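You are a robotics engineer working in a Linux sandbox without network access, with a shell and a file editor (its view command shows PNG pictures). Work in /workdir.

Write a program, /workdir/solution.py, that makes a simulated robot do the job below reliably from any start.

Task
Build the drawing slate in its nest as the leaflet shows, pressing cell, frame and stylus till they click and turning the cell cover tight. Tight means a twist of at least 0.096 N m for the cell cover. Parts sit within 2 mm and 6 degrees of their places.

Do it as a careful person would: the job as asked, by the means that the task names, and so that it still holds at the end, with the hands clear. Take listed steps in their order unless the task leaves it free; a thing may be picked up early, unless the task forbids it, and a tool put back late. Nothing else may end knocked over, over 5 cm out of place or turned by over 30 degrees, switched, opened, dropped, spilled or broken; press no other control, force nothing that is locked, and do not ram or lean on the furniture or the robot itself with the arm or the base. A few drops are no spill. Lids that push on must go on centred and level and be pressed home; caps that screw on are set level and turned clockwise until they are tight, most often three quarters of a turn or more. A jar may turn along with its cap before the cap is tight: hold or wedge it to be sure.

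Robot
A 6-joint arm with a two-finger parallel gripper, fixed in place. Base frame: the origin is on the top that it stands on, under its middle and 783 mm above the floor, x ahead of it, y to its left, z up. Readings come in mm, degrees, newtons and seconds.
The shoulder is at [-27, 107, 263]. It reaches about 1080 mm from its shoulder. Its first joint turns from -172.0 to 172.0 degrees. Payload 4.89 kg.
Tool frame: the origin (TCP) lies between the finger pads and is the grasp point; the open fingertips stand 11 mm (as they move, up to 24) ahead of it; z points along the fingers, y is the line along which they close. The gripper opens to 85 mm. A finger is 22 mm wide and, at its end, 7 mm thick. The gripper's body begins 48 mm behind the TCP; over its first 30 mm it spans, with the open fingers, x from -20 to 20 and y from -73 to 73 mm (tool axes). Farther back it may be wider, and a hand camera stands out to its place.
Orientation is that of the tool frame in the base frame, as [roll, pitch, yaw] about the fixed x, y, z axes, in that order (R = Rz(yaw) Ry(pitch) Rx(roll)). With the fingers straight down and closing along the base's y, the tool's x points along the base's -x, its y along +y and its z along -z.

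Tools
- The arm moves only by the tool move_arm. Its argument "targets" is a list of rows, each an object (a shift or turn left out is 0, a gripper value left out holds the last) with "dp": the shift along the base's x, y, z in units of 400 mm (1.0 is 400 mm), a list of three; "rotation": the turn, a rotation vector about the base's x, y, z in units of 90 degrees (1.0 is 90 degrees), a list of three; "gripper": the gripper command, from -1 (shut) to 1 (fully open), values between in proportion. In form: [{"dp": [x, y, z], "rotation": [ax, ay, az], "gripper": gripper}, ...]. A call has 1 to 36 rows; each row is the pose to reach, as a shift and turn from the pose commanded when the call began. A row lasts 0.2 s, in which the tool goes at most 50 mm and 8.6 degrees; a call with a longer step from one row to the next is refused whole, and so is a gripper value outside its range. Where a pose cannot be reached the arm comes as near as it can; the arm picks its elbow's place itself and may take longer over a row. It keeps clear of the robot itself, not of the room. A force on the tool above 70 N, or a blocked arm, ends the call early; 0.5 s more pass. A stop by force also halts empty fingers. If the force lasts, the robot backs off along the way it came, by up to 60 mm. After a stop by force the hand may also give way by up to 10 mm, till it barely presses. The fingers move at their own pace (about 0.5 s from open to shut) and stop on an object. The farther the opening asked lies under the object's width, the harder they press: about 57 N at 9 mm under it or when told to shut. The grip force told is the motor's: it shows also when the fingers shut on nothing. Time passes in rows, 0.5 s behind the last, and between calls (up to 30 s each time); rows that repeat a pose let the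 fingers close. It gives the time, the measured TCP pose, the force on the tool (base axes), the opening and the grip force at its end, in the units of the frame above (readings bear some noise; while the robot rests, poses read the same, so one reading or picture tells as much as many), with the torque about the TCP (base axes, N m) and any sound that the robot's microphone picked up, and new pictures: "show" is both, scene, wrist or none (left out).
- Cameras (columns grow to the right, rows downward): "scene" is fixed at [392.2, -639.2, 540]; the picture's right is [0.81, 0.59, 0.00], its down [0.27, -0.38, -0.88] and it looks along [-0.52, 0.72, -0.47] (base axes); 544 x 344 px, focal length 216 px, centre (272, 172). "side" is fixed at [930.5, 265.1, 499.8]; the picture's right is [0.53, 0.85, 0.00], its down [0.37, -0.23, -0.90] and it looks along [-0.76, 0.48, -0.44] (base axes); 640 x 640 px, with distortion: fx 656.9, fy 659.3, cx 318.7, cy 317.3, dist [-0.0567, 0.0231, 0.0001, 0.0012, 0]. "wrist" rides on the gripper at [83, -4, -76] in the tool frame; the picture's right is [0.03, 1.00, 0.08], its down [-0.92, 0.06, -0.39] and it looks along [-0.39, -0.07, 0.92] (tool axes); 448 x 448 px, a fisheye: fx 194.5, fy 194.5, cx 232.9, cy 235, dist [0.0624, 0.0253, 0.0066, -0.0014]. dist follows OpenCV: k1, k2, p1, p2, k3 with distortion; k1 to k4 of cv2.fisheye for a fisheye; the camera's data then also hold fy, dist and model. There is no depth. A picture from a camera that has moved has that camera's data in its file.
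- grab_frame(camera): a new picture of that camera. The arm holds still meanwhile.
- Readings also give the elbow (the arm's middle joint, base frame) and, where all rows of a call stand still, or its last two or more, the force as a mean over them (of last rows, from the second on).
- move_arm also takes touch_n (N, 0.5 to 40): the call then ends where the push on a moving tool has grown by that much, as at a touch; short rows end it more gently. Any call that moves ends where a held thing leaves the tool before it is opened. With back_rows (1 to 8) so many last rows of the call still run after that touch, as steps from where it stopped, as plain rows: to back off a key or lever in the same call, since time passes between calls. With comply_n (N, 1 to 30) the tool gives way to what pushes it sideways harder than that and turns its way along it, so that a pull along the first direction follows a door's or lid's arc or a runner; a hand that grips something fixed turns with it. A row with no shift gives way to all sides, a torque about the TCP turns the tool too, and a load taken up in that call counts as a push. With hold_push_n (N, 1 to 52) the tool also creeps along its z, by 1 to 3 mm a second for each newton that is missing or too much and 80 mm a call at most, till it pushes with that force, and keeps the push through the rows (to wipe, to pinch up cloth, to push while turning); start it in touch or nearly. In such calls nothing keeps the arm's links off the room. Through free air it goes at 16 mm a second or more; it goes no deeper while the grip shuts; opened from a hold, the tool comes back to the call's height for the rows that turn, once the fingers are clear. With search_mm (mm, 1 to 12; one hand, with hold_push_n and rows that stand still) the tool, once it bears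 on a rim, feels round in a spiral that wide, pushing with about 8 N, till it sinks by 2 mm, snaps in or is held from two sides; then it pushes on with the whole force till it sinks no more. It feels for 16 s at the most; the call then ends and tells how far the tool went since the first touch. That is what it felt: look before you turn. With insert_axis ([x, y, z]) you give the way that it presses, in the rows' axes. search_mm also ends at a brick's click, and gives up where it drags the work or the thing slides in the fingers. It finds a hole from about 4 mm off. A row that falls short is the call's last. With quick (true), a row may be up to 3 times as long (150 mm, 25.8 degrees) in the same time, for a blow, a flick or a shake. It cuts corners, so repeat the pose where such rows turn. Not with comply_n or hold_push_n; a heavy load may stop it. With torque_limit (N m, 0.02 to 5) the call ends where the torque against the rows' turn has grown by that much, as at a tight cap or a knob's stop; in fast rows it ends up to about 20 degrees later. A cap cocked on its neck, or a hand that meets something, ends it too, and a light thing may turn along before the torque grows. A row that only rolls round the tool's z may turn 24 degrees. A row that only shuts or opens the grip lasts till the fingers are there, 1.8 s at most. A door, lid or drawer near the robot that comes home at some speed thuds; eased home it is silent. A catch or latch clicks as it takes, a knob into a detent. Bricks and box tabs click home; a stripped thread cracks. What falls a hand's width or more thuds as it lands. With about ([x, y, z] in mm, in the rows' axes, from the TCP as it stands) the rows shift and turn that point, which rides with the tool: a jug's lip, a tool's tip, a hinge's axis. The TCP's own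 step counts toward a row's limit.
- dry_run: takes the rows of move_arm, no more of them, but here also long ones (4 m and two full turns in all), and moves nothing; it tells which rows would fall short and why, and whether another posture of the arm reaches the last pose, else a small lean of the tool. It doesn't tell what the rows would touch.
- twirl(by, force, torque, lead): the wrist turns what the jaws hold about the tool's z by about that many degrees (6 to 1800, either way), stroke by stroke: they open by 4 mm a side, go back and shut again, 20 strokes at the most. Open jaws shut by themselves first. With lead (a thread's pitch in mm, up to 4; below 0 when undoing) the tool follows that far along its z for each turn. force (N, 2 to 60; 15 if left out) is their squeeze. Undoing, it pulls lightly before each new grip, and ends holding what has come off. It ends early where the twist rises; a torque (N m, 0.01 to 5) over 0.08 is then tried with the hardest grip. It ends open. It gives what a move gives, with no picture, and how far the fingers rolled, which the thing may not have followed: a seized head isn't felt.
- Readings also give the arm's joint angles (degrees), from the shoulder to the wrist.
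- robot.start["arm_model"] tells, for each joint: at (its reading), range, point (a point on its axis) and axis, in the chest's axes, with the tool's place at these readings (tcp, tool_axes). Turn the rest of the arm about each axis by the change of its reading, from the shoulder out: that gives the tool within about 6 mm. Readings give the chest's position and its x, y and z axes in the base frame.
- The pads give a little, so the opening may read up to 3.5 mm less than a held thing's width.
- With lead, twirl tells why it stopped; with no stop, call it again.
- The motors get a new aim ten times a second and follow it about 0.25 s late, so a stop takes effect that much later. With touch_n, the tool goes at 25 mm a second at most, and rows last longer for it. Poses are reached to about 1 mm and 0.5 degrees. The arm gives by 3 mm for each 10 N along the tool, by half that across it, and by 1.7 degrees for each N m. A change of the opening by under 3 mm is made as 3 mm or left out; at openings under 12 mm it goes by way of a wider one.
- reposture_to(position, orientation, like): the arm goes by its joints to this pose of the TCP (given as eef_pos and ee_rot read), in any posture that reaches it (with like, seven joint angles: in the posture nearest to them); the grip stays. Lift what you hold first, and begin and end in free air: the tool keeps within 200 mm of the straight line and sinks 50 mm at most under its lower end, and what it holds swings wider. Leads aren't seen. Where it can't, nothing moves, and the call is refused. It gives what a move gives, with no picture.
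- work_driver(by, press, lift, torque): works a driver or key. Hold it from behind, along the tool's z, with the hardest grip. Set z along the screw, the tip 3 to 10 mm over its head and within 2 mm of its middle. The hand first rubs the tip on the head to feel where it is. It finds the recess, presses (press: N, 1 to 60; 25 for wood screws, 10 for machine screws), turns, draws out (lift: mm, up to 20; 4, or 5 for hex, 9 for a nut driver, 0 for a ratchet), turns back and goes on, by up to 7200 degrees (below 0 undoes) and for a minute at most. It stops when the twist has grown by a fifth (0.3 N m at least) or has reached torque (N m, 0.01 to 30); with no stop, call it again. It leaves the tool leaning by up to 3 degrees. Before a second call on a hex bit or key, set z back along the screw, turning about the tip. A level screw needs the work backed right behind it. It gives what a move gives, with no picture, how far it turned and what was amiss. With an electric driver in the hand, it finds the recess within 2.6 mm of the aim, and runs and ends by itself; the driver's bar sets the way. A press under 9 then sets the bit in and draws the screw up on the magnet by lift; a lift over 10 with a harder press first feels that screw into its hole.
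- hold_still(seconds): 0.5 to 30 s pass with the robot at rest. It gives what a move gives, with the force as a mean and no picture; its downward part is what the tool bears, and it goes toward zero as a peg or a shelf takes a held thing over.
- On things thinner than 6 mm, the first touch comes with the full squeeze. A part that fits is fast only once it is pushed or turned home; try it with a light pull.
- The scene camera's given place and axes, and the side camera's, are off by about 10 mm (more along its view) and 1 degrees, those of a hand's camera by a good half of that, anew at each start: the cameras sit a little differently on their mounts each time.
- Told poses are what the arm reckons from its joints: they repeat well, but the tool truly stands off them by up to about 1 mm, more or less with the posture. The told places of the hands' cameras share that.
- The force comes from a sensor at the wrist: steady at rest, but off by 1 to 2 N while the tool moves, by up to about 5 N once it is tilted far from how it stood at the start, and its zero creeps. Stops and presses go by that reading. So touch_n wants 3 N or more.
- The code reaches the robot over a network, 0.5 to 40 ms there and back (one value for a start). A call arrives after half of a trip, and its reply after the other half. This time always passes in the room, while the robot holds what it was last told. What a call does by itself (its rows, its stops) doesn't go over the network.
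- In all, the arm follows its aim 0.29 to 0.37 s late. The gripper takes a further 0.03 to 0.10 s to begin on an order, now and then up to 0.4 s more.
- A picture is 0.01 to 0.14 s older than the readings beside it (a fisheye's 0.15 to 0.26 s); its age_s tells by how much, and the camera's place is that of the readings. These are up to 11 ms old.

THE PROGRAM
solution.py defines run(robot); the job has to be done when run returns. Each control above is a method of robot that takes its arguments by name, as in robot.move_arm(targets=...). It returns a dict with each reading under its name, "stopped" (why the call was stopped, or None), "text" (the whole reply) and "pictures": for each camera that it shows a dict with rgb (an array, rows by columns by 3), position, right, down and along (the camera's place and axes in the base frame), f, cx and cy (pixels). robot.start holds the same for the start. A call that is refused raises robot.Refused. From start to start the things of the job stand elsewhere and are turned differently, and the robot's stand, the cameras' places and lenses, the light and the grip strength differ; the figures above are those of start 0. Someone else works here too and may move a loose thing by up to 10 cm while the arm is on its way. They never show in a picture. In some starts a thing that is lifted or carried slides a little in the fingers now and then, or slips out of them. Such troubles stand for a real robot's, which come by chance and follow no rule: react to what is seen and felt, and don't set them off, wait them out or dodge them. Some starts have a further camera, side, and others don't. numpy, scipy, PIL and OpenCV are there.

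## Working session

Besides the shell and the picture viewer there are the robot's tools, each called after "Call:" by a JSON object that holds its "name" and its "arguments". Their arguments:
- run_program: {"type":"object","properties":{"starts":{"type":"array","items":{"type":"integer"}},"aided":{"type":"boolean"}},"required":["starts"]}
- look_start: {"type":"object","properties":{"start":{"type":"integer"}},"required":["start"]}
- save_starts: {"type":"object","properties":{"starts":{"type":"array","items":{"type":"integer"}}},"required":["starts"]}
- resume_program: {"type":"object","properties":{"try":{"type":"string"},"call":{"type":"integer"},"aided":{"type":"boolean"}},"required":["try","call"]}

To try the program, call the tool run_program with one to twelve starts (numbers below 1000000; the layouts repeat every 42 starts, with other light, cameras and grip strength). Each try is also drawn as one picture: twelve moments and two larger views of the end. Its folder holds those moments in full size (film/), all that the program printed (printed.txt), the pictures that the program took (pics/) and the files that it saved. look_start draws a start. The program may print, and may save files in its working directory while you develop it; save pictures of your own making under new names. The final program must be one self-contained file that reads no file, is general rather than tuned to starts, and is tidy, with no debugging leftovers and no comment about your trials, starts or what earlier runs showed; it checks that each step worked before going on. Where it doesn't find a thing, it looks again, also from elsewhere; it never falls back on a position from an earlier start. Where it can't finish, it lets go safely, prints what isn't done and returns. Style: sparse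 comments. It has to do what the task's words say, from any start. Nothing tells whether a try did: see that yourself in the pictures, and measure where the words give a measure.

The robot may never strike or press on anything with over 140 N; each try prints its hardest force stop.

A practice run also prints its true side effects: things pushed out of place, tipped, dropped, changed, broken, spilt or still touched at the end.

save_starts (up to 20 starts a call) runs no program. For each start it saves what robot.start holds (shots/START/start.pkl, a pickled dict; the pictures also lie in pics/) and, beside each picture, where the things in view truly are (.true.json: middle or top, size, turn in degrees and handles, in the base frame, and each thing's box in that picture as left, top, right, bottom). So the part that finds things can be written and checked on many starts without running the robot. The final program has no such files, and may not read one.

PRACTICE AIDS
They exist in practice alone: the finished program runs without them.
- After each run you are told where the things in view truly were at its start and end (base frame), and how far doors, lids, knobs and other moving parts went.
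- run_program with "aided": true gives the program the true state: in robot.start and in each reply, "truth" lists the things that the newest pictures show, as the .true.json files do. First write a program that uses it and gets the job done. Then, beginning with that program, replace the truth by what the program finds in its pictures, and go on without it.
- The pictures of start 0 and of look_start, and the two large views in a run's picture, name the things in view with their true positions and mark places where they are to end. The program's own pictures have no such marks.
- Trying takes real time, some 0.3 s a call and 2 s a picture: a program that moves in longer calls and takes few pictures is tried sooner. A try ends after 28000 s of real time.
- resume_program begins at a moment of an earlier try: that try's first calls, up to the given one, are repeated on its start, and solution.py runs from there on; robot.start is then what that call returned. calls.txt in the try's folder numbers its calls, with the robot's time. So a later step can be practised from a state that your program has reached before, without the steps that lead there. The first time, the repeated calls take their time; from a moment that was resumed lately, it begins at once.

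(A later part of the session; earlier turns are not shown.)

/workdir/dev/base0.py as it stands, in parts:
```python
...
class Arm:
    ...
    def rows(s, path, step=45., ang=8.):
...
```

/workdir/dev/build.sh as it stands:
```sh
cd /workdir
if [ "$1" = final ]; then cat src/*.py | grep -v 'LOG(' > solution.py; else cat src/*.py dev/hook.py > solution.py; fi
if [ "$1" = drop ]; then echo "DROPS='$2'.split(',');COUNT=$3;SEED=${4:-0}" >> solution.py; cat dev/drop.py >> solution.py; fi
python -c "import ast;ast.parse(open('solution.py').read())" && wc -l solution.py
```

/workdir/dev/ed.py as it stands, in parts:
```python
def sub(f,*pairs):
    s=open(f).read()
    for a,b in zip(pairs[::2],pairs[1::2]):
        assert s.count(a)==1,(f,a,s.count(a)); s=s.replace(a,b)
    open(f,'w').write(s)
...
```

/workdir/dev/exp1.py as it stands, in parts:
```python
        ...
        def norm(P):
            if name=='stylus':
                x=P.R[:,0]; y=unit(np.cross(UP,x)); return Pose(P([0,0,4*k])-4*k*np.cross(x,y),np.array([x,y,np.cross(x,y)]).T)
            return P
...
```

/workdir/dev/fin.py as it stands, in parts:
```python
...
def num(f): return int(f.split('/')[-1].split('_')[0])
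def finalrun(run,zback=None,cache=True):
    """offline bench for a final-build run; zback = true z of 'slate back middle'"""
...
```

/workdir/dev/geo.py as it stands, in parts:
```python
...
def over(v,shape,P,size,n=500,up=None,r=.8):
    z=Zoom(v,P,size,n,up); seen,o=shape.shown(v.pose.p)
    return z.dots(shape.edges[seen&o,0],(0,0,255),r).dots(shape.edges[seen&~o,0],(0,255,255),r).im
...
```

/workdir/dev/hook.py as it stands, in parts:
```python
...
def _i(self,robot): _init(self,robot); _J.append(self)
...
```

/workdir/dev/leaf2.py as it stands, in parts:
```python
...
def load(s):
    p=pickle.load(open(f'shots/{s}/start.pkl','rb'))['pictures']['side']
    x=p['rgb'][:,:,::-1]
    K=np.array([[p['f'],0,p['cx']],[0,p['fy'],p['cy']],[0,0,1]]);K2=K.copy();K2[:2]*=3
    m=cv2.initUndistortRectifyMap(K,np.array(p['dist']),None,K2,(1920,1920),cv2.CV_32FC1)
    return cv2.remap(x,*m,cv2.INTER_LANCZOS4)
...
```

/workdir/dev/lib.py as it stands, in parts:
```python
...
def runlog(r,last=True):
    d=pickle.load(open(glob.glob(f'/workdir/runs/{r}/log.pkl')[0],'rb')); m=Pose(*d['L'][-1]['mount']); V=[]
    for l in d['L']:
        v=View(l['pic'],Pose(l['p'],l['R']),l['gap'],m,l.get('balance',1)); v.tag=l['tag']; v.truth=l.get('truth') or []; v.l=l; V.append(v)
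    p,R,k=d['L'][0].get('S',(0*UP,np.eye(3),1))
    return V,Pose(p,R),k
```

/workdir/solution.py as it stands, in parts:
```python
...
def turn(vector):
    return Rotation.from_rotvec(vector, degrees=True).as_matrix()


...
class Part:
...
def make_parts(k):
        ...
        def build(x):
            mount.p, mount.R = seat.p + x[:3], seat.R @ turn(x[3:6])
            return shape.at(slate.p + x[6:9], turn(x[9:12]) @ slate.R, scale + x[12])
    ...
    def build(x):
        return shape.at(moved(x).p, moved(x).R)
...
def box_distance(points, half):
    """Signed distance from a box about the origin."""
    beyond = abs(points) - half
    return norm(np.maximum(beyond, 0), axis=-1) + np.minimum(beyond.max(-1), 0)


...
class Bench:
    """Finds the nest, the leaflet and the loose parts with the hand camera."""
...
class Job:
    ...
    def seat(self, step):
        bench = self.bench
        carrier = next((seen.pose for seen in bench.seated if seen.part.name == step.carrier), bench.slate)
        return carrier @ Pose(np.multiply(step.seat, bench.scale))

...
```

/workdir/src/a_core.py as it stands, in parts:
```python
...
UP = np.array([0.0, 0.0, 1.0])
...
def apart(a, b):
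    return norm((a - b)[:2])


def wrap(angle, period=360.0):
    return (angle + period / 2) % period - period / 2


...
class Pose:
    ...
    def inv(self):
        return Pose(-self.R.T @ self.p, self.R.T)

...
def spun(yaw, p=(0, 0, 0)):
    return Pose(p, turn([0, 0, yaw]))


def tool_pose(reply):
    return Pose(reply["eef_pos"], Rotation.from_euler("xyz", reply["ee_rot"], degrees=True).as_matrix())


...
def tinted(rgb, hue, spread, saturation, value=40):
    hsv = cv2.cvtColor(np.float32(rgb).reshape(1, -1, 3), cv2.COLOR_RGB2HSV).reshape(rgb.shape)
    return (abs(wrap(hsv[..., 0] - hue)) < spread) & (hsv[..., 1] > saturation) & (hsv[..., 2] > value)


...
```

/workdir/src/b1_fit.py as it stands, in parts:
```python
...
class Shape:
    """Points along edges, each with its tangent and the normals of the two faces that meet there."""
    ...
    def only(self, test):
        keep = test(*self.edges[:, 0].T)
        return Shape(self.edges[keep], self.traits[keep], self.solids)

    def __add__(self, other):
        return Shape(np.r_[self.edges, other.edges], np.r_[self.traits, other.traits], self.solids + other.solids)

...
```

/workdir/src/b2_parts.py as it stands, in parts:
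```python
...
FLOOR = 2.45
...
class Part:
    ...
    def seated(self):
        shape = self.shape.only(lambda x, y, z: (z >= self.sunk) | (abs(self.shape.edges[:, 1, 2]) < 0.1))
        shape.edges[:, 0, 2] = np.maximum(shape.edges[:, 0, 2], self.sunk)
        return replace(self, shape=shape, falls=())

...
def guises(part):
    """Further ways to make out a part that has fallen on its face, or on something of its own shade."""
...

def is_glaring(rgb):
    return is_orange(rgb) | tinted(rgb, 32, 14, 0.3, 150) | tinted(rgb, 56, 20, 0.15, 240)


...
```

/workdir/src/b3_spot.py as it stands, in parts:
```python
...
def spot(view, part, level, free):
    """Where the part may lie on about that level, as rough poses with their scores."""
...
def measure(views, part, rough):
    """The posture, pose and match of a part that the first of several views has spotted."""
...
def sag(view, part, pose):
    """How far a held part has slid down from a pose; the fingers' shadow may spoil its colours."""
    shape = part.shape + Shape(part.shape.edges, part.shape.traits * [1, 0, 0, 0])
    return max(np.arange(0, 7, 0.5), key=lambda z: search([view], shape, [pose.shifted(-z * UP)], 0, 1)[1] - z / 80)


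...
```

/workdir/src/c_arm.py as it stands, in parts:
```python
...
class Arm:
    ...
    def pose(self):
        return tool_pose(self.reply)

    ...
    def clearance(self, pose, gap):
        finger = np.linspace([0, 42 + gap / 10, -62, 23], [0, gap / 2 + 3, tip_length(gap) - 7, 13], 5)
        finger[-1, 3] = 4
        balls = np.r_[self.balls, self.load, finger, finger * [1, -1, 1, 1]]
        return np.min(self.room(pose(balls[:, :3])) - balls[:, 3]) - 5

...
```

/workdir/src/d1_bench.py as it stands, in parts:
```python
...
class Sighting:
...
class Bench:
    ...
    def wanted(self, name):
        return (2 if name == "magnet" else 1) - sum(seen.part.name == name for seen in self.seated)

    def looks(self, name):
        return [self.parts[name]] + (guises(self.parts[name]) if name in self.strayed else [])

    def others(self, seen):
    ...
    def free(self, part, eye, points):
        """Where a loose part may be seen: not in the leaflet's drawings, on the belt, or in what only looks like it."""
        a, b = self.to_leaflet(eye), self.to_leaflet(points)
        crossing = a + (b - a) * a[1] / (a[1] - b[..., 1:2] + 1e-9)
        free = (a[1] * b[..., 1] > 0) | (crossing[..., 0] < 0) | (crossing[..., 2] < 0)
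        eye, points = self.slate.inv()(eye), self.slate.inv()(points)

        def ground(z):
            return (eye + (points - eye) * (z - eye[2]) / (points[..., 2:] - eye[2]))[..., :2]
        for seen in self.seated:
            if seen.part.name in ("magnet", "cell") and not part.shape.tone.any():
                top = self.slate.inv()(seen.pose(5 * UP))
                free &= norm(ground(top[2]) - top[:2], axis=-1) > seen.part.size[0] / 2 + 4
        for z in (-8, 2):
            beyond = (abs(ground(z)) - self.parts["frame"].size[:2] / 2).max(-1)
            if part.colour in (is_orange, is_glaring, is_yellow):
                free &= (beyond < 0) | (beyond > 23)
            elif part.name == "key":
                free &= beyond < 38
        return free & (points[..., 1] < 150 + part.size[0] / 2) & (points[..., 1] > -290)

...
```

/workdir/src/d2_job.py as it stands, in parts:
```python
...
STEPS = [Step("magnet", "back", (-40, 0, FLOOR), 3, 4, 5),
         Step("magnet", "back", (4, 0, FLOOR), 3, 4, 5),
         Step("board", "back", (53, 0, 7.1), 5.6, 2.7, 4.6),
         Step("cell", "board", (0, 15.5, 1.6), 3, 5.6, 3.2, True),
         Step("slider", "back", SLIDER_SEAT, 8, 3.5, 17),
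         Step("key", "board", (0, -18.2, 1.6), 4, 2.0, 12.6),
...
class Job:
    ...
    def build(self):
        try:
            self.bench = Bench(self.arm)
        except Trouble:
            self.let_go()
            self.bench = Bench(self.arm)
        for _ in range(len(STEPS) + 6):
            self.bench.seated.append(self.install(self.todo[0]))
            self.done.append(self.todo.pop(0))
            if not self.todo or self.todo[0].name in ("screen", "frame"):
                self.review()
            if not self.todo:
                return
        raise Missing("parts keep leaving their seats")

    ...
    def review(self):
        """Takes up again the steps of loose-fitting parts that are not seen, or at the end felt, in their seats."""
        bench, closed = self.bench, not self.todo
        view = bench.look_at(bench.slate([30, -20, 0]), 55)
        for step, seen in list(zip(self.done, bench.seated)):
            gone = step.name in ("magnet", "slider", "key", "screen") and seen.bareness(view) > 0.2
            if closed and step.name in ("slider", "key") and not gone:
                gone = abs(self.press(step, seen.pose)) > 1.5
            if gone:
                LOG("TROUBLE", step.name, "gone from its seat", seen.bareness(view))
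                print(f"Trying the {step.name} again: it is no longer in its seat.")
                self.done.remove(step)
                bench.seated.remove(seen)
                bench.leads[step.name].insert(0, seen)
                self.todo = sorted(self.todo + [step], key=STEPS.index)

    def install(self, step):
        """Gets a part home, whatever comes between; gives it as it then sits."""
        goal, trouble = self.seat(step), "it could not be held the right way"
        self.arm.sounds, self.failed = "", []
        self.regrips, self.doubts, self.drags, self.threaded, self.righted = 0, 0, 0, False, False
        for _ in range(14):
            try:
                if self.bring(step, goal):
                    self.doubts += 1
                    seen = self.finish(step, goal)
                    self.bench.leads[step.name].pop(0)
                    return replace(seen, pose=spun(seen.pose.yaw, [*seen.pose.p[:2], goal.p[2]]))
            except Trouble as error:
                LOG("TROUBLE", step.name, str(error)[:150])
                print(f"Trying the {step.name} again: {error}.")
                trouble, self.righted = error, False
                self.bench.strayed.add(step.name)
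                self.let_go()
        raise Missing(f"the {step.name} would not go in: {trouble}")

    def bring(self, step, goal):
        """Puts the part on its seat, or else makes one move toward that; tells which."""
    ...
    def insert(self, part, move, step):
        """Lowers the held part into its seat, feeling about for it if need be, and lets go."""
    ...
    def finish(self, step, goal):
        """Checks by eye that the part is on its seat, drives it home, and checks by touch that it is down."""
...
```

```bash
cd /workdir && cat dev/ed.py && cat > dev/e.py <<'E'
from ed import *
sub('b1_fit.py','''    def __add__(self, other):''','''    def toneless(self):
        return Shape(self.edges, self.traits * [1, 0, 0, 0], self.solids)

    def __add__(self, other):''')
sub('b3_spot.py','part.shape + Shape(part.shape.edges, part.shape.traits * [1, 0, 0, 0])','part.shape + part.shape.toneless()')
sub('b2_parts.py','''def is_glaring(rgb):''','''def is_deep_orange(rgb):
    return tinted(rgb, 25, 14, 0.45, 150)


def is_glaring(rgb):''')
sub('d1_bench.py','''        return [self.parts[name]] + (guises(self.parts[name]) if name in self.strayed else [])
''','''        part = self.parts[name]
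        looks = [part] + (guises(part) if name in self.strayed else [])
        if name == "key" and not self.wanted("frame"):  # the frame's yellow turns orange in the shade
            looks.insert(0, replace(part, colour=is_deep_orange, shape=part.shape.toneless(), sure=0.55))
        return looks
''','''        for z in (-8, 2):
            beyond = (abs(ground(z)) - self.parts["frame"].size[:2] / 2).max(-1)
            if part.colour in (is_orange, is_glaring, is_yellow):
                free &= (beyond < 0) | (beyond > 23)
            elif part.name == "key":
                free &= beyond < 38
''','''        for z in (-8, 2):
            if part.colour in (is_orange, is_deep_orange, is_glaring, is_yellow):
                free &= (beyond(z if self.wanted("frame") else 14) < 0) | (beyond(z) > 23)
            elif part.name == "key":
                free &= beyond(z) < 38
''','''        for seen in self.seated:
            if seen.part.name in ("magnet", "cell") and not part.shape.tone.any():
                top = self.slate.inv()(seen.pose(5 * UP))
''','''
        def beyond(z):
            return (abs(ground(z)) - self.parts["frame"].size[:2] / 2).max(-1)
        alike = {"slider": 15} if part.name == "key" else {"magnet": 5, "cell": 5}
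        for seen in self.seated:
            if seen.part.name in alike and not part.shape.tone.any():
                top = self.slate.inv()(seen.pose(alike[seen.part.name] * UP))
''')
sub('d2_job.py','''        for _ in range(len(STEPS) + 6):
            self.bench.seated.append(self.install(self.todo[0]))
            self.done.append(self.todo.pop(0))
''','''        for _ in range(len(STEPS) + 8):
            self.install(self.todo[0])
''','''                bench.leads[step.name].insert(0, seen)
''','''                bench.leads[step.name].insert(0, seen)
                bench.strayed.add(step.name)
''','''"""Gets a part home, whatever comes between; gives it as it then sits."""''','''"""Gets a part home, whatever comes between, unless an earlier step has to be taken up again."""''',
'''                if self.bring(step, goal):
                    self.doubts += 1
                    seen = self.finish(step, goal)
                    self.bench.leads[step.name].pop(0)
                    return replace(seen, pose=spun(seen.pose.yaw, [*seen.pose.p[:2], goal.p[2]]))
''','''                if not self.bring(step, goal):
                    continue
                if step.name == "cover":  # its thread tugs at the slate as it takes, which can jolt the key out
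                    self.review()
                if step is self.todo[0]:
                    self.doubts += 1
                    seen = self.finish(step, goal)
                    self.bench.leads[step.name].pop(0)
                    self.bench.seated.append(replace(seen, pose=spun(seen.pose.yaw, [*seen.pose.p[:2], goal.p[2]])))
                    self.done.append(self.todo.pop(0))
                return
''')
E
python dev/e.py && cat dev/hook.py && cat > dev/t.py <<'E'
from fin import *
from multiprocessing import Pool
def job(a):
    run,z,first,at=a; out=[]
    b,view,X=finalrun(run,z); key=b.parts['key']; K=b.slate(at)
    for st in STEPS:
        if st.name in('slider','frame'): b.seated.append(Sighting(b.parts[st.name],b.slate@Pose(np.multiply(st.seat,b.scale)),[0]))
    F=[f for f in sorted(glob.glob(f'runs/{run}/pics/*wrist.png'),key=num) if first<=num(f)<=(1000 if z==13 else 646)]
    V=[view(f) for f in F]; g=b.looks('key')[0]
    T,Fa,no=[],[],[]
    for i,v in enumerate(V[:-1]):
        if apart(v.pose.p,K)<150 and v.pose.p[2]<150:
            h=[x for lv in (8.7,6,-7) for x in spot(v,g,b.slate.p[2]+lv,b.free) if x[0]>g.fair]
            if not h:
                no.append(int(apart(v.pose.p,K))); continue
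            s,p=max(h,key=lambda x:x[0]-apart(x[1].p,v.pose.p)/300)
            if apart(v.pose.p,V[i+1].pose.p)<25: continue
            r=measure([v,V[i+1]],g,p); lo,hi=np.sort(r[2]); c=round(float(.35*lo+.65*hi),2)
            if apart(p.p,K)<19: T.append((int(apart(v.pose.p,K)),round(float(s),2),c,round(float(norm(r[1].p-K)),1),'L'*bool(r[0].body)))
            else: Fa.append((num(F[i]),round(float(s),2),c*(lo>.15),*b.slate.inv()(r[1].p).round().astype(int).tolist()))
    return f'{run}\n true {sorted(T)}\n false {[tuple(map(float,f[:3]))+f[3:] for f in sorted(Fa,key=lambda f:-f[2])[:8]]} n={len(Fa)}\n none at {sorted(no)}'
for o in Pool(2).map(job,(('102_start12616',13,824,(68.8,-14.6,16.8)),('089_start8434',8,565,(66.9,-14.9,16)))): print(o)
E
time python dev/t.py
```

```text
def sub(f,*pairs):
    s=open(f).read()
    for a,b in zip(pairs[::2],pairs[1::2]):
        assert s.count(a)==1,(f,a,s.count(a)); s=s.replace(a,b)
    open(f,'w').write(s)
def between(f,a,b,new):
    s=open(f).read(); assert s.count(a)==1,(a,s.count(a)); i=s.index(a); j=s.index(b,i+1) if b else len(s)
    open(f,'w').write(s[:i]+new+s[j:])
102_start12616 blob
 true [(19, 0.86, 0.74, 0.7, ''), (103, 0.74, 0.48, 3.5, ''), (19, 0.74, 0.7, 1.3, ''), (19, 0.87, 0.71, 1.2, ''), (20, 0.83, 0.82, 1.9, ''), (32, 0.85, 0.83, 1.9, ''), (32, 0.83, 0.82, 1.6, ''), (32, 0.83, 0.74, 0.9, ''), (92, 0.62, 0.6, 1.2, ''), (94, 0.62, 0.64, 2.0, ''), (96, 0.63, 0.71, 1.3, ''), (20, 0.86, 0.78, 2.2, ''), (11, 0.9, 0.68, 0.5, ''), (107, 0.87, 0.38, 26.6, ''), (11, 0.92, 0.81, 1.0, '')]
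 false [(904.0, 0.61, 0.62, 17, -41, 6), (933.0, 0.81, 0.6, 17, -41, 4), (893.0, 0.69, 0.59, 19, -41, 6), (858.0, 0.88, 0.57, 16, -41, 10), (874.0, 0.69, 0.55, 16, -34, 12), (854.0, 0.91, 0.54, 18, -42, 11), (897.0, 0.56, 0.52, 66, -56, 11), (979.0, 0.64, 0.43, 15, -42, 11)] n=17
 none at [11, 20, 26, 45, 54, 56, 57, 57, 58, 58, 59, 60, 61, 63, 120, 120, 120, 123, 123, 131, 139, 145]
102_start12616 sweep
 true [(101, 0.62, 0.79, 1.9, ''), (100, 0.64, 0.49, 8.6, ''), (100, 0.64, 0.77, 1.0, ''), (32, 0.72, 0.83, 0.8, ''), (32, 0.72, 0.82, 1.6, ''), (32, 0.72, 0.69, 0.6, ''), (92, 0.68, 0.61, 1.1, ''), (82, 0.7, 0.64, 1.3, ''), (94, 0.65, 0.65, 2.0, ''), (96, 0.67, 0.71, 1.3, ''), (54, 0.72, 0.68, 2.1, ''), (54, 0.72, 0.83, 1.5, ''), (54, 0.73, 0.75, 0.7, ''), (45, 0.72, 0.47, 0.6, '')]
 false [(895.0, 0.74, 0.83, 58, -19, 11), (916.0, 0.79, 0.78, 55, -18, 5), (991.0, 0.77, 0.77, 56, -17, 16), (824.0, 0.77, 0.68, 55, -18, 17), (973.0, 0.72, 0.68, 55, -22, 10), (966.0, 0.74, 0.66, 55, -19, 16), (941.0, 0.78, 0.64, 55, -18, 16), (985.0, 0.8, 0.63, 56, -24, 11)] n=40
 none at []
089_start8434 blob
 true [(32, 0.81, 0.69, 0.3, ''), (7, 0.92, 0.71, 0.7, ''), (123, 0.69, 0.78, 0.7, ''), (75, 0.73, 0.52, 5.8, ''), (138, 0.81, 0.43, 10.3, 'L'), (138, 0.83, 0.56, 9.4, ''), (138, 0.84, 0.56, 5.7, ''), (6, 0.91, 0.74, 7.9, ''), (7, 0.9, 0.77, 6.3, ''), (7, 0.91, 0.75, 0.3, '')]
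 false [(600.0, 0.58, 0.64, 18, -39, 6), (643.0, 0.51, 0.58, 18, -40, 9), (571.0, 0.55, 0.49, 19, -51, -7), (606.0, 0.7, 0.44, 16, -38, 11), (604.0, 0.67, 0.41, 15, -38, 9), (602.0, 0.56, 0.34, 17, -38, 6)] n=6
 none at [4, 18, 42, 87, 144]
089_start8434 sweep
 true [(32, 0.72, 0.68, 0.5, ''), (7, 0.68, 0.71, 0.7, ''), (75, 0.6, 0.46, 16.8, 'L'), (4, 0.7, 0.69, 0.3, ''), (18, 0.57, 0.58, 0.7, ''), (42, 0.57, 0.75, 0.8, ''), (6, 0.73, 0.75, 8.0, ''), (7, 0.71, 0.78, 7.8, ''), (7, 0.73, 0.75, 0.3, '')]
 false [(571.0, 0.63, 0.77, 66, -14, 16), (632.0, 0.37, 0.67, -82, 42, 25), (604.0, 0.59, 0.62, 69, -16, 14), (609.0, 0.57, 0.57, 70, -18, 11), (611.0, 0.33, 0.48, -68, -4, 13), (569.0, 0.39, 0.47, -38, -40, 1), (600.0, 0.39, 0.44, 14, -35, 12), (628.0, 0.35, 0.44, -70, 40, -13)] n=12
 none at []Traceback (most recent call last):
  File "/workdir/dev/e.py", line 2, in <module>
    sub('b1_fit.py','''    def __add__(self, other):''','''    def toneless(self):
    ~~~^^^^^^^^^^^^^^^^^^^^^^^^^^^^^^^^^^^^^^^^^^^^^^^^^^^^^^^^^^^^^^^^^^^^^^^^^^^
            return Shape(self.edges, self.traits * [1, 0, 0, 0], self.solids)
            ^^^^^^^^^^^^^^^^^^^^^^^^^^^^^^^^^^^^^^^^^^^^^^^^^^^^^^^^^^^^^^^^^
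    
    
        def __add__(self, other):''')
        ^^^^^^^^^^^^^^^^^^^^^^^^^^^^^
  File "/workdir/dev/ed.py", line 2, in sub
    s=open(f).read()
      ~~~~^^^
FileNotFoundError: [Errno 2] No such file or directory: 'b1_fit.py'

real	1m58.242s
user	3m11.682s
sys	0m4.769s
```

```bash
cd /workdir && sed -i "s/^sub('/sub('src\//" dev/e.py && python dev/e.py && cat dev/hook.py; cat > dev/t.py <<'E'
from fin import *
from multiprocessing import Pool
def job(a):
    run,z,first,at=a; out=[]
    b,view,X=finalrun(run,z); key=b.parts['key']; K=b.slate(at)
    for st in STEPS:
        if st.name in('slider','frame'): b.seated.append(Sighting(b.parts[st.name],b.slate@Pose(np.multiply(st.seat,b.scale)),[0]))
    F=[f for f in sorted(glob.glob(f'runs/{run}/pics/*wrist.png'),key=num) if first<=num(f)<=(1000 if z==13 else 646)]
    V=[view(f) for f in F]; g=b.looks('key')[0]
    T,Fa,no=[],[],[]
    for i,v in enumerate(V[:-1]):
        if apart(v.pose.p,K)<150 and v.pose.p[2]<150:
            h=[x for lv in (8.7,6,-7) for x in spot(v,g,b.slate.p[2]+lv,b.free) if x[0]>g.fair]
            if not h:
                no.append(int(apart(v.pose.p,K))); continue
            s,p=max(h,key=lambda x:x[0]-apart(x[1].p,v.pose.p)/300)
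            if apart(v.pose.p,V[i+1].pose.p)<25: continue
            r=measure([v,V[i+1]],g,p); lo,hi=np.sort(r[2]); c=round(float(.35*lo+.65*hi),2)
            if apart(p.p,K)<19: T.append((int(apart(v.pose.p,K)),round(float(s),2),c,round(float(norm(r[1].p-K)),1),'L'*bool(r[0].body)))
            else: Fa.append((num(F[i]),round(float(s),2),c*(lo>.15),*b.slate.inv()(r[1].p).round().astype(int).tolist()))
    return f'{run}\n true {sorted(T)}\n false {[tuple(map(float,f[:3]))+f[3:] for f in sorted(Fa,key=lambda f:-f[2])[:8]]} n={len(Fa)}\n none at {sorted(no)}'
for o in Pool(2).map(job,(('102_start12616',13,824,(68.8,-14.6,16.8)),('089_start8434',8,565,(66.9,-14.9,16)))): print(o)
E
python dev/t.py
```

```text
# ---- dev hook
import pickle,traceback
np.set_printoptions(suppress=True,precision=2,linewidth=200)
NAMES=dict(magnet='round magnet',cell='coin cell',cover='cell cover',key='erase key',slider='lock slider',stylus='stylus',board='slate circuit board',screen='screen panel',frame='slate frame')
_L=[];_T=[];_S=[];_J=[]
def _look(self):
    r=self.robot.grab_frame(camera='wrist'); pic=r['pictures']['wrist']
    _L.append(dict(tag='',pic=pic,p=self.pose.p,R=self.pose.R,gap=self.gap,truth=r.get('truth'),mount=(self.mount.p.copy(),self.mount.R.copy()),balance=self.balance))
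    v=View(pic,self.pose,self.gap,self.mount,self.balance); v.i=len(_L)-1
    return v
Arm.look=_look
def LOG(*a,sight=None,shot=0):
    job=_J[0]; arm=job.arm; a=list(a)
    if shot and arm.robot.start.get('truth'): 
        arm.look(); n=job.holding; _L[-1]['tag']=n+':'+a[0]
        T=[t for t in _L[-1]['truth'] if t['name']==NAMES[n]]
        if T:
            t=min(T,key=lambda t:np.linalg.norm(t['centre']-arm.pose.p)); a+=['| hand',arm.pose.inv()(t['centre'])-[0,0,tip_length(arm.gap)],round(wrap(t['yaw']-arm.pose.yaw)),'tilt',t['tilt']]
    if sight:
        _S.append(dict(tag=a[0],name=sight.part.name,p=sight.pose.p,R=sight.pose.R,size=sight.part.size,views=[v.i for v in sight.views]))
        T=[t for t in _L[-1]['truth'] or [] if t['name']==NAMES[sight.part.name]]
        if T:
            c=sight.pose(UP*sight.part.size[2]*(1 if sight.part.name=='frame' else .5)); t=min(T,key=lambda t:np.linalg.norm(t['centre']-c))
            a+=['| err',c-t['centre'],wrap(sight.pose.yaw-t['yaw'],sight.part.period or 1e-3),'tilt',t['tilt']]
    _T.append(f"{arm.reply['time']:5.0f} #{len(_L)-1} "+' '.join(f'{x:.2f}' if isinstance(x,float) else ' '.join(str(x).split()) for x in a))
_B=[]
def _pk(s): return dict(name=s.part.name,body=None if not s.part.body else s.part.body.R,p=s.pose.p,R=s.pose.R,views=s.views and [getattr(v,'i',v) for v in s.views])
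_unc=Job.uncovered
def _u(self,name):
    seen=_unc(self,name); b=self.bench
    _B.append(dict(t=self.arm.reply['time'],seen=_pk(seen),leads={n:[_pk(s) for s in l] for n,l in b.leads.items()},seated=[_pk(s) for s in b.seated],posts=list(b.posts),leaf=(b.to_leaflet.p,b.to_leaflet.R)))
    return seen
Job.uncovered=_u
_pick=Job.pick
def _p(self,seen,*a): self.holding=seen.part.name; return _pick(self,seen,*a)
Job.pick=_p
_init=Job.__init__
def _i(self,robot): _init(self,robot); _J.append(self)
Job.__init__=_i
_C=[]
class _Spy:
    def __init__(s,r): s.r=r
    def __getattr__(s,n): return getattr(s.r,n)
    def move_arm(s,**k):
        r=s.r.move_arm(**k); T=k.pop('targets')
        _C.append(dict({n:r.get(n) for n in ('time','eef_pos','ee_rot','ft_force','moment','finger_gap','grasp_force','stopped','heard','text')},n=len(T),last=T[-1],opt=k))
        return r
_run=run
def run(robot):
    try: _run(_Spy(robot))
    except Exception: _T.append(traceback.format_exc()); print(traceback.format_exc()[-500:])
    b=_J[0].bench
    if b: _L[0]['S']=(b.slate.p,b.slate.R,b.scale)
    pickle.dump(dict(L=_L,S=_S,C=_C,B=_B),open('log.pkl','wb')); open('log.txt','w').write('\n'.join(_T)+'\n')
    print('troubles',sum('TROUBLE' in t for t in _T))
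102_start12616
 true [(11, 0.83, 0.74, 1.7, ''), (11, 0.84, 0.68, 0.5, ''), (11, 0.84, 0.81, 1.0, ''), (19, 0.84, 0.71, 1.4, ''), (19, 0.86, 0.71, 1.2, ''), (19, 0.88, 0.74, 0.7, ''), (20, 0.86, 0.78, 2.1, ''), (20, 0.87, 0.82, 1.6, ''), (26, 0.89, 0.74, 2.0, ''), (32, 0.76, 0.69, 0.7, ''), (45, 0.81, 0.47, 1.6, ''), (54, 0.75, 0.68, 2.1, ''), (54, 0.75, 0.75, 0.6, ''), (56, 0.94, 0.55, 4.1, 'L'), (57, 0.91, 0.59, 2.5, ''), (57, 0.91, 0.64, 1.5, ''), (58, 0.9, 0.41, 10.1, 'L'), (58, 0.91, 0.28, 9.0, 'L'), (58, 0.91, 0.34, 7.7, 'L'), (59, 0.89, 0.31, 8.3, 'L'), (60, 0.89, 0.66, 1.2, ''), (60, 0.91, 0.71, 3.7, ''), (61, 0.91, 0.76, 1.0, ''), (63, 0.89, 0.7, 1.7, ''), (82, 0.7, 0.64, 1.4, ''), (92, 0.89, 0.33, 7.5, 'L'), (94, 0.89, 0.38, 9.8, 'L'), (96, 0.86, 0.69, 14.9, ''), (100, 0.81, 0.31, 18.9, ''), (100, 0.82, 0.75, 3.2, ''), (101, 0.72, 0.8, 1.9, ''), (103, 0.85, 0.31, 14.4, 'L'), (107, 0.93, 0.39, 21.7, 'L'), (109, 0.51, 0.37, 25.5, '')]
 false [] n=0
 none at [110, 120, 120, 120, 120, 123, 123, 129, 129, 131, 137, 139, 139, 145]
089_start8434
 true [(4, 0.88, 0.7, 0.3, ''), (7, 0.86, 0.75, 0.4, ''), (7, 0.92, 0.71, 0.7, ''), (18, 0.91, 0.57, 0.7, ''), (23, 0.65, 0.62, 2.6, ''), (42, 0.88, 0.75, 0.8, ''), (59, 0.87, 0.65, 0.6, ''), (75, 0.72, 0.47, 13.9, ''), (81, 0.84, 0.58, 3.0, 'L'), (83, 0.78, 0.73, 0.6, ''), (87, 0.83, 0.56, 6.8, ''), (91, 0.92, 0.36, 7.2, 'L'), (123, 0.92, 0.33, 7.2, 'L'), (138, 0.85, 0.59, 5.8, ''), (138, 0.94, 0.62, 7.7, 'L')]
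 false [] n=0
 none at [131, 144]
```

```bash
cd /workdir && cat > dev/mkfin.py <<'E'
# python dev/mkfin.py RUN zback ndone [last]: after build.sh, append a tail that carries on a final-build run with ndone steps done
from fin import *
b,view,X=finalrun(sys.argv[1],float(sys.argv[2])); n=int(sys.argv[3]); last=sys.argv[4] if len(sys.argv)>4 else ''
open('solution.py','a').write('''
import base64
_X=pickle.loads(base64.b64decode(%r))
def _ri(self,robot):
    robot.start=dict(robot.r.start,pictures=robot.grab_frame(camera='wrist')['pictures'],arm_model=_X['model'],truth=[1]); _i(self,robot)
    self.done,self.todo=self.todo[:%d],self.todo[%d:%s]
Job.__init__=_ri
def _rb(b,arm):
    job=_J[0]; job.bench=b; b.arm=arm; b.slate=Pose(*_X['S'][:2]); b.scale=_X['S'][2]; b.parts=make_parts(b.scale); b.posts=[]; b.surveys=1
    b.to_leaflet=(Pose(*_X['leaf'])@Pose(R=turn([-28,0,0]))).inv()
    arm.room=lambda p: box_distance(b.to_leaflet(p) - [230, 2, 160], [230, 5, 165]); arm.exits=b.exits; arm.mount=Pose(*_X['mount']); arm.balance=_X['balance']
    b.leads={n:[] for n in b.parts}; b.seated=[]; b.strayed=set()
    for st in job.done: b.seated.append(Sighting(b.parts[st.name],job.seat(st),[0]))
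    st=job.todo[0]; b.leads[st.name]=[Sighting(b.parts[st.name],job.seat(st))]
Bench.__init__=_rb
'''%(base64.b64encode(pickle.dumps(X)),n,n,last))
E
sh dev/build.sh && python dev/mkfin.py 102_start12616 13 8 9
```

```text
1833 solution.py
```

Call:
{"name": "resume_program", "arguments": {"try": "102_start12616", "call": 488, "aided": true}}

```text
start 12616: the program ran to its end; ended at 1839 s after 468 calls; force stops 0; side effects: none; picture: runs/111_start12616/film.png
truly, at the start (base frame, mm): round magnet middle [145.0, 920.0, 13.0], turned 73.0 degrees; round magnet middle [140.0, 813.0, 13.0], turned -79.0 degrees; slate circuit board middle [70.0, 593.0, 14.0], turned -117.0 degrees; erase key middle [76.0, 684.0, 4.0], turned 89.0 degrees; lock slider middle [114.0, 666.0, 6.0], turned -116.0 degrees; screen panel middle [68.0, 477.0, 14.0], turned -84.0 degrees; coin cell middle [137.0, 705.0, 12.0], turned -85.0 degrees; slate frame middle [-98.0, 457.0, 12.0], turned 124.0 degrees; cell cover middle [197.0, 835.0, 4.0], turned 166.0 degrees; stylus middle [0.0, 636.0, 8.0], turned 65.0 degrees; slate parts board middle [31.0, 523.0, 7.0], turned 86.0 degrees
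truly, at the end (base frame, mm): erase key middle [16.0, 839.0, 21.0], turned 171.0 degrees; lock slider middle [37.0, 800.0, 21.0], turned -92.0 degrees; screen panel middle [-4.0, 765.0, 17.0], turned -92.0 degrees; slate frame middle [-3.0, 784.0, 22.0], turned 88.0 degrees; cell cover middle [-18.0, 840.0, 27.0], turned 115.0 degrees; stylus middle [0.0, 636.0, 8.0], turned 65.0 degrees; slate back middle [-3.0, 784.0, 13.0], turned 88.0 degrees; small parts board middle [142.0, 835.0, 4.0], turned 89.0 degrees; slate leaflet middle [-3.0, 1096.0, 129.0], turned 91.0 degrees; slate parts board middle [31.0, 523.0, 7.0], turned 86.0 degrees; battery middle [-302.0, 940.0, 7.0], turned -97.0 degrees; front shell middle [-315.0, 897.0, 8.0], turned 81.0 degrees; battery middle [-281.0, 612.0, 7.0], turned -88.0 degrees; toy handle number three middle [-313.0, 942.0, 4.0], turned -97.0 degrees; toy handle number two middle [-292.0, 611.0, 4.0], turned -88.0 degrees; battery lead middle [-339.0, 925.0, 14.0]
Trying the key again: it is no longer in its seat.
Trying the slider again: it is no longer in its seat.
Trying the slider again: the slider is no longer there.
Trying the slider again: the slider is no longer there.
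Trying the slider again: the slider is no longer there.
Trying the slider again: the slider is no longer there.
Trying the slider again: the slider is no longer there.
Trying the slider again: the slider is no longer there.
Trying the slider again: the slider is no longer there.
Trying the slider again: the slider is no longer there.
Trying the slider again: the slider is no longer there.
Trying the slider again: the slider is off its seat.
Trying the slider again: the slider is no longer there.
Trying the slider again: the slider is no longer there.
Trying the slider again: the slider is no longer there.
Trying the slider again: the slider is no longer there.
Stopped: the slider would not go in: the slider is no longer there. Not done: slider.
troubles 16
```

```bash
cd /workdir && grep -v -E "twist|brisk" $(ls -d runs/* | tail -1)/log.txt | cut -c1-170 | head -70
```

```text
  926 #1 inspect cover [55.93 16.92 15.32] -15.26 0.00 [0.85 0.54] False | err [-0.41 -0.16 -0.18] 0.00 tilt 0
  926 #1 CHECK cover [0.49 0.7 0.58] -15.26 0.11
  930 #2 TROUBLE key gone from its seat 0.52
  935 #4 inspect key [67.27 -4.17 18.69] -89.36 0.00 [0.74 0.76] False | err [-0.06 -0.33 2.66] 0.00 tilt 180
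  935 #4 choose 75.18 14.64 [ 1.5 1.5 28.19] lean 12.00 yaw -15.01
  939 #5 pre [ 0.07 -0.02 0.08] [0.71 0.78 0.49] | err [ 0.01 -0.35 2.74] 0.00 tilt 180
  949 #6 grip [-0.45 -0. -0.16] -0.34 21.30 | hand [-6.46 -0.25 -0.85] -84 tilt 180
  962 #7 shelved [-0.01 -0.26 1.41] | hand [-6.22 -0.42 -1.52] -84 tilt 179
  972 #9 inspect key [-19.09 -0.09 14.69] 1.36 0.00 [0.91 0.87] False | err [-0.23 0.43 1.82] 0.00 tilt 180
  972 #9 choose 0 14.64 [ -0.45 -18.97 22.32] lean 55.00 yaw 90.00
  979 #10 pre [-0. -0.06 0.06] [0.9 0.87 0.62] | err [-0.24 0.36 1.88] 0.00 tilt 180
  996 #11 grip [-1.04 0. 0.8 ] -0.34 20.90 | hand [-2.76 -0.45 0.22] -9 tilt 180
 1008 #12 shelved [ 0.19 0.62 -0.36] | hand [-2.55 0.38 0.4 ] -92 tilt 90
 1020 #14 inspect key [-19.35 7.64 13.08] 90.55 0.00 [0.79 0.91] True | err [ 0.03 0.35 -0.06] -89.84 tilt 90
 1020 #14 votes [0.67 0.83] | err [ 0.03 0.35 -0.06] -89.84 tilt 90
 1020 #14 choose 5.71 14.64 [ 0. 0. 27.64] lean 0.00 yaw -90.00
 1026 #15 pre [-0.04 -0.21 0.37] [0.72 0.89 0.83] | err [-0.02 0.14 0.3 ] -89.21 tilt 90
 1045 #16 grip [-0.68 0. 0.32] -0.34 20.90 | hand [ 0.77 0.66 -4.13] -90 tilt 90
 1057 #17 shelved [-0.66 -0.32 -0.95] | hand [ 0.69 -0.38 -5.03] -58 tilt 90
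 1067 #19 inspect key [-20.98 0.97 12.36] 90.29 0.00 [0.62 0.88] True | err [-0.34 0.55 -0.78] 89.90 tilt 90
 1096 #30 votes [-0.49 -0.54 -0.56 -0.7 -0.67 -0.74 -0.68 -0.81 -0.77 -0.8 -0.91] | err [-0.34 0.55 -0.78] 89.90 tilt 90
 1096 #30 choose 0 14.64 [18.04 0. 23.32] lean 55.00 yaw 90.00
 1105 #31 pre [ 0.47 -0.17 0.86] [0.71 0.89 0.8 ] | err [0.14 0.39 0.08] -89.21 tilt 90
 1110 #31 touched -0.68
 1115 #32 grip [0.87 0. 2.42] 0.06 21.00 | hand [-2.46 0.06 -1.09] -91 tilt 90
 1127 #33 shelved [0.4 0.54 3.82] | hand [-2.33 0.35 -0.85] -167 tilt 1
 1139 #35 inspect key [-18.66 5.48 13.39] -43.71 0.00 [0.85 0.85] False | err [ 0.21 -0.01 0.51] 0.00 tilt 0
 1139 #35 choose 72.80 14.64 [ 0. 0. 27.04] lean 0.00 yaw -30.00
 1171 #36 pre [-0.06 -0.02 0.05] [0.82 0.87 0.83] | err [ 0.15 -0.03 0.56] -0.00 tilt 0
 1186 #37 grip [ 0.18 0. -0.19] -0.34 21.20 | hand [-0.13 -0.34 -3.23] -80 tilt 0
 1190 #38 carried -0.34 | hand [ 0.27 0.07 -3.43] -80 tilt 0
 1201 #39 poke 0 0 [-0.18 0.13 -4.67] slid 0.00
 1210 #40 poke 1.20 0 [ 1.6 -0.02 -4.57] slid 0.00
 1215 #41 poke -1.20 0 [-1.09 -0.01 -4.67] slid 1.00
 1222 #42 poke 0 1.10 [-0.17 1.3 -4.77] slid 0.50
 1231 #43 poke 0 -1.10 [ 0.09 -0.97 -4.77] slid 0.50
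 1236 #44 poke 2.50 0 [ 2.5 -0.1 -7.97] slid 0.50
 1244 #45 poke -2.50 0 [-2.01 0.2 -7.47] slid 0.50
 1260 #46 poke -1.20 0 [-1.37 -0.66 -4.77] slid 0.50
 1283 #49 inspect key [ 55.05 -18.35 9.34] 0.16 0.11 [0.79 0.3 0.32] False | err [-0.18 0.11 1.33] -0.00 tilt 0
 1283 #49 CHECK key [-0.39 0.69 0.24] 0.16 0.00
 1296 #49 press key -0.89
 1298 #49 HEIGHT key -0.89 
 1313 #51 inspect cover [55.8 16.69 15.84] -15.38 0.00 [0.82 0.63] False | err [-0.19 -0.3 0.34] 0.00 tilt 0
 1313 #51 CHECK cover [0.36 0.48 1.09] -15.38 0.11
 1327 #54 inspect cover [55.85 16.54 15.75] -15.81 0.00 [0.79 0.61] False | err [-0.03 -0.25 0.25] 0.00 tilt 0
 1327 #54 CHECK cover [0.41 0.32 1. ] -15.81 0.11
 1342 #54 stroke 53 12.00 4.92 0.38 [0.5, -1.6, 0.7] 0.00 0.00
 1353 #54 turned 78.07 7.70 0.70 
 1378 #54 stroke 61 12.00 26.15 -0.85 [-0.8, -0.8, 0.4] -0.10 -0.30
 1390 #54 turned 90.07 6.78 0.70 
 1404 #54 stroke 61 12.00 4.92 0.38 [-0.8, -0.4, 0.2] 0.10 0.00
 1415 #54 turned 89.97 5.83 0.50 
 1429 #54 stroke 61 12.00 26.15 -0.85 [-0.3, -1.2, 0.3] 0.00 -0.10
 1442 #54 turned 59.57 5.99 1.80 
 1454 #54 press cover -0.65
 1456 #54 HEIGHT cover -0.75 
 1472 #55 press slider 4.77
 1474 #55 HEIGHT slider 4.67 
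 1475 #55 TROUBLE slider gone from its seat 0.00
 1482 #55 press key -0.57
 1484 #55 HEIGHT key -0.57 
 1504 #58 slot [0.41 0.49 0.37] | err [-0. 0.72 -0.08] -0.23 tilt 27
 1504 #58 CHECK slider [ 5.55 -0. 4. ] -0.85 27.63
 1504 #58 choose 108.18 7.32 [10. 0. 33.83] lean 0.00 yaw 0.00
 1510 #59 pre [ 0.25 -0.98 0.89] [0.74 0.05 0.41 0.05] | err [ 0.26 -0.28 0.81] -1.04 tilt 27
 1510 #59 TROUBLE slider the slider is no longer there
 1528 #62 slot [0.43 0.5 0.35] | err [ 0.29 0.77 -0.04] -1.20 tilt 27
 1528 #62 CHECK slider [ 5.69 -0.22 4.07] -1.83 28.16
 1528 #62 choose 107.68 7.32 [10. 0. 33.83] lean 0.00 yaw 0.00
```

```bash
cd /workdir && cat > dev/t.py <<'E'
from fin import *
V,S,k=runlog('111_start12616'); d=pickle.load(open('runs/111_start12616/log.pkl','rb'))
part=make_parts(k)['slider']; rows=[]
for s in [s for s in d['S'] if s['name']=='slider'][:2]:
    pose=Pose(s['p'],s['R']); sh=part.shape.only(lambda *at: pose(np.transpose(at))[:,2]>S.p[2]+(FLOOR+14)*k).at(pose.p,pose.R)
    rows.append(np.hstack([over(V[i],sh,pose(14*UP),40,330) for i in (56,57,58,59)]))
cv2.imwrite('v/a.png',np.vstack(rows))
E
python dev/t.py; grep -E " pre |slot" runs/111_start12616/log.txt | tail -24 | cut -c1-120; grep -A12 -m1 -E "^ 1[5-9].* grip" runs/111_start12616/log.txt | cut -c1-140
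```

```text
 1552 #66 slot [0.42 0.49 0.36] | err [ 0.1 0.73 -0.11] -0.05 tilt 27
 1558 #67 pre [ 0.36 -1.07 0.45] [0.77 0.06 0.38 0.04] | err [ 0.47 -0.38 0.32] -0.14 tilt 27
 1576 #70 slot [0.44 0.52 0.38] | err [ 0.07 0.64 -0.06] 0.55 tilt 27
 1582 #71 pre [ 0.14 -0.96 0.74] [0.74 0.06 0.52 0.03] | err [ 0.23 -0.36 0.65] -0.87 tilt 27
 1600 #74 slot [0.43 0.46 0.34] | err [ 0.26 0.84 -0.28] -1.23 tilt 27
 1606 #75 pre [ 0.27 -0.91 0.87] [0.7 0.07 0.35 0.09] | err [ 0.55 -0.08 0.6 ] -0.38 tilt 27
 1624 #78 slot [0.43 0.51 0.36] | err [0.07 0.8 0.22] -0.18 tilt 27
 1630 #79 pre [ 0.21 -0.87 0.63] [0.71 0.07 0.47 0.02] | err [ 0.28 -0.07 0.84] -0.16 tilt 27
 1648 #82 slot [0.4 0.5 0.38] | err [0.26 0.75 0.29] -0.70 tilt 27
 1654 #83 pre [-0. -1.09 0.62] [0.7 0.06 0.38 0.04] | err [ 0.26 -0.36 0.9 ] -1.76 tilt 27
 1672 #86 slot [0.43 0.52 0.37] | err [ 0.09 0.82 -0.03] 0.65 tilt 27
 1678 #87 pre [ 0.26 -1.18 0.57] [0.75 0.05 0.41 0.09] | err [ 0.37 -0.37 0.53] 0.18 tilt 27
 1696 #90 slot [0.43 0.51 0.34] | err [0.25 0.77 0.01] -0.65 tilt 27
 1703 #91 pre [-0. -0.97 0.51] [0.69 0.06 0.41 0.07] | err [ 0.24 -0.25 0.49] 0.29 tilt 27
 1720 #94 slot [0.47 0.46 0.35] | err [-0.14 -1.45 -2.76] 0.43 tilt 27
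 1736 #97 slot [0.44 0.5 0.36] | err [0.09 0.74 0.07] -0.54 tilt 27
 1753 #100 slot [0.45 0.51 0.37] | err [0.17 0.85 0.18] 0.25 tilt 27
 1759 #101 pre [ 0.26 -1.13 0.57] [0.75 0.04 0.41 0.11] | err [ 0.45 -0.32 0.73] -0.70 tilt 27
 1777 #104 slot [0.44 0.48 0.36] | err [0.08 0.78 0.13] 0.56 tilt 27
 1783 #105 pre [-0.12 -1.16 0.78] [0.65 0.03 0.49 0.1 ] | err [-0.04 -0.43 0.89] 1.15 tilt 27
 1801 #108 slot [0.41 0.52 0.34] | err [ 0.09 0.78 -0.22] 0.05 tilt 27
 1807 #109 pre [ 0.05 -0.99 0.97] [0.75 0.07 0.49 0.03] | err [ 0.15 -0.24 0.73] -1.17 tilt 27
 1825 #112 slot [0.4 0.5 0.35] | err [ 0.06 0.65 -0.07] 0.47 tilt 27
 1831 #113 pre [ 0.02 -1.11 0.9 ] [0.7 0.05 0.43 0.09] | err [ 0.08 -0.48 0.82] 0.06 tilt 27
```

View /workdir/v/a.png

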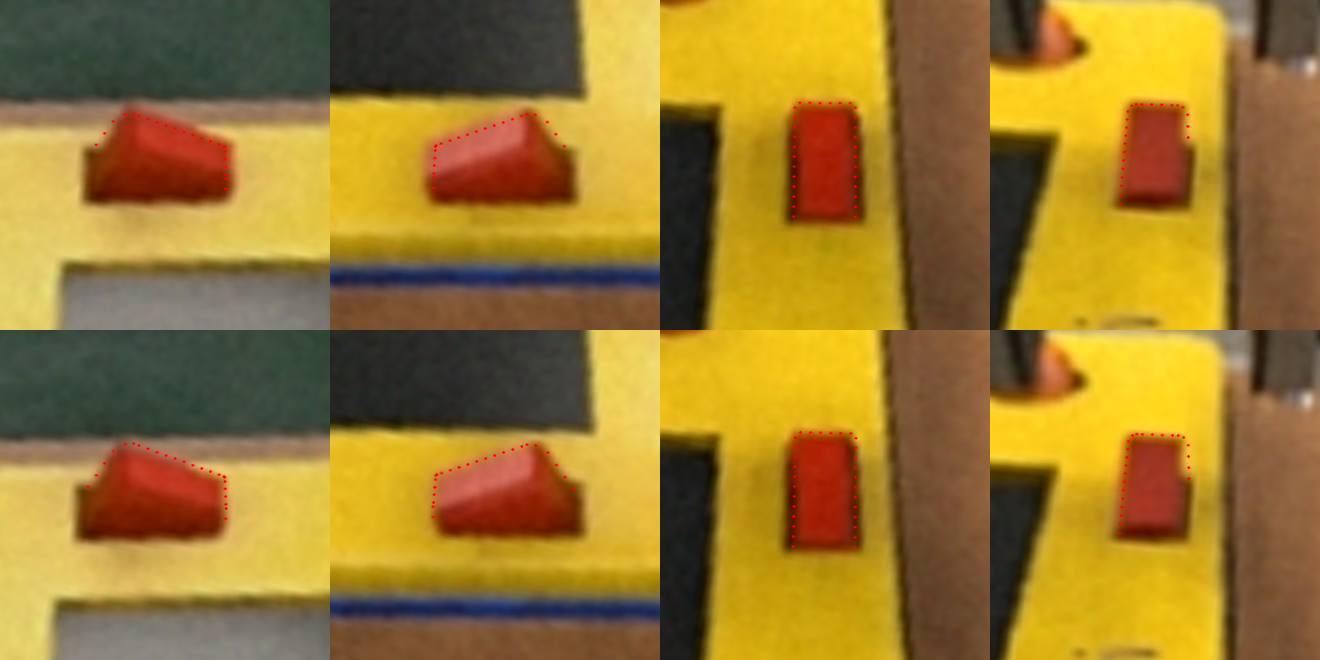

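```bash
cd /workdir && cat > dev/t.py <<'E'
from fin import *
b,view,X=finalrun('102_start12616',13); arm=b.arm
d=pickle.load(open('runs/111_start12616/log.pkl','rb')); last=None
for i,l in enumerate(d['L']):
    t=[(t['centre'],t['yaw']) for t in l['truth'] or [] if 'leaflet' in t['name']]
    if t and t!=last: print(i,t); last=t
print('corner',b.slate.inv()(X['leaf'][0]),wrap(Pose(*X['leaf']).yaw-b.slate.yaw))
for i,c in enumerate(d['C']):
    q=tool_pose(c); cl=arm.clearance(q,c['finger_gap'])
    if c['time']<1310 and (cl<3 or np.hypot(*c['ft_force'][:2])>3.5): print(i,c['time'],b.slate.inv()(q.p).round(),round(180-q.tilt),round(wrap(q.yaw+180-b.slate.yaw)),round(c['finger_gap']),'cl',round(cl,1),c['ft_force'],(c['stopped'] or '')[:20])
E
python dev/t.py | cut -c1-140 | head -60
```

```text
0 [([-7.0, 1094.0, 129.0], 89.0)]
52 [([-3.0, 1096.0, 129.0], 91.0)]
corner [103.94 -83.43  -7.99] 0.0
69 1078.4 [ 58. -27.  39.] 1 -24 86 cl 5.5 [-3.3, -2.4, 6.8] 
70 1080.9 [37.  0. 57.] 1 -4 85 cl 0.6 [-0.8, -0.1, 0.3] 
71 1082.6 [37.  2. 36.] 0 -4 85 cl 0.4 [-0.3, -0.9, 0.5] 
72 1085.5 [57. 29. 60.] 0 16 85 cl -0.2 [-0.7, -0.7, 0.4] 
73 1087.2 [57. 29. 36.] 0 16 85 cl 2.5 [-1.1, -0.8, 0.5] 
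121 1220.7 [ 56. -18.  41.] 1 -30 14 cl 2.6 [-1.0, -0.4, 0.8] stopped in row 8: th
122 1221.9 [ 56. -18.  41.] 1 -30 14 cl 2.8 [-1.0, -0.7, 1.1] stopped in row 4: th
```

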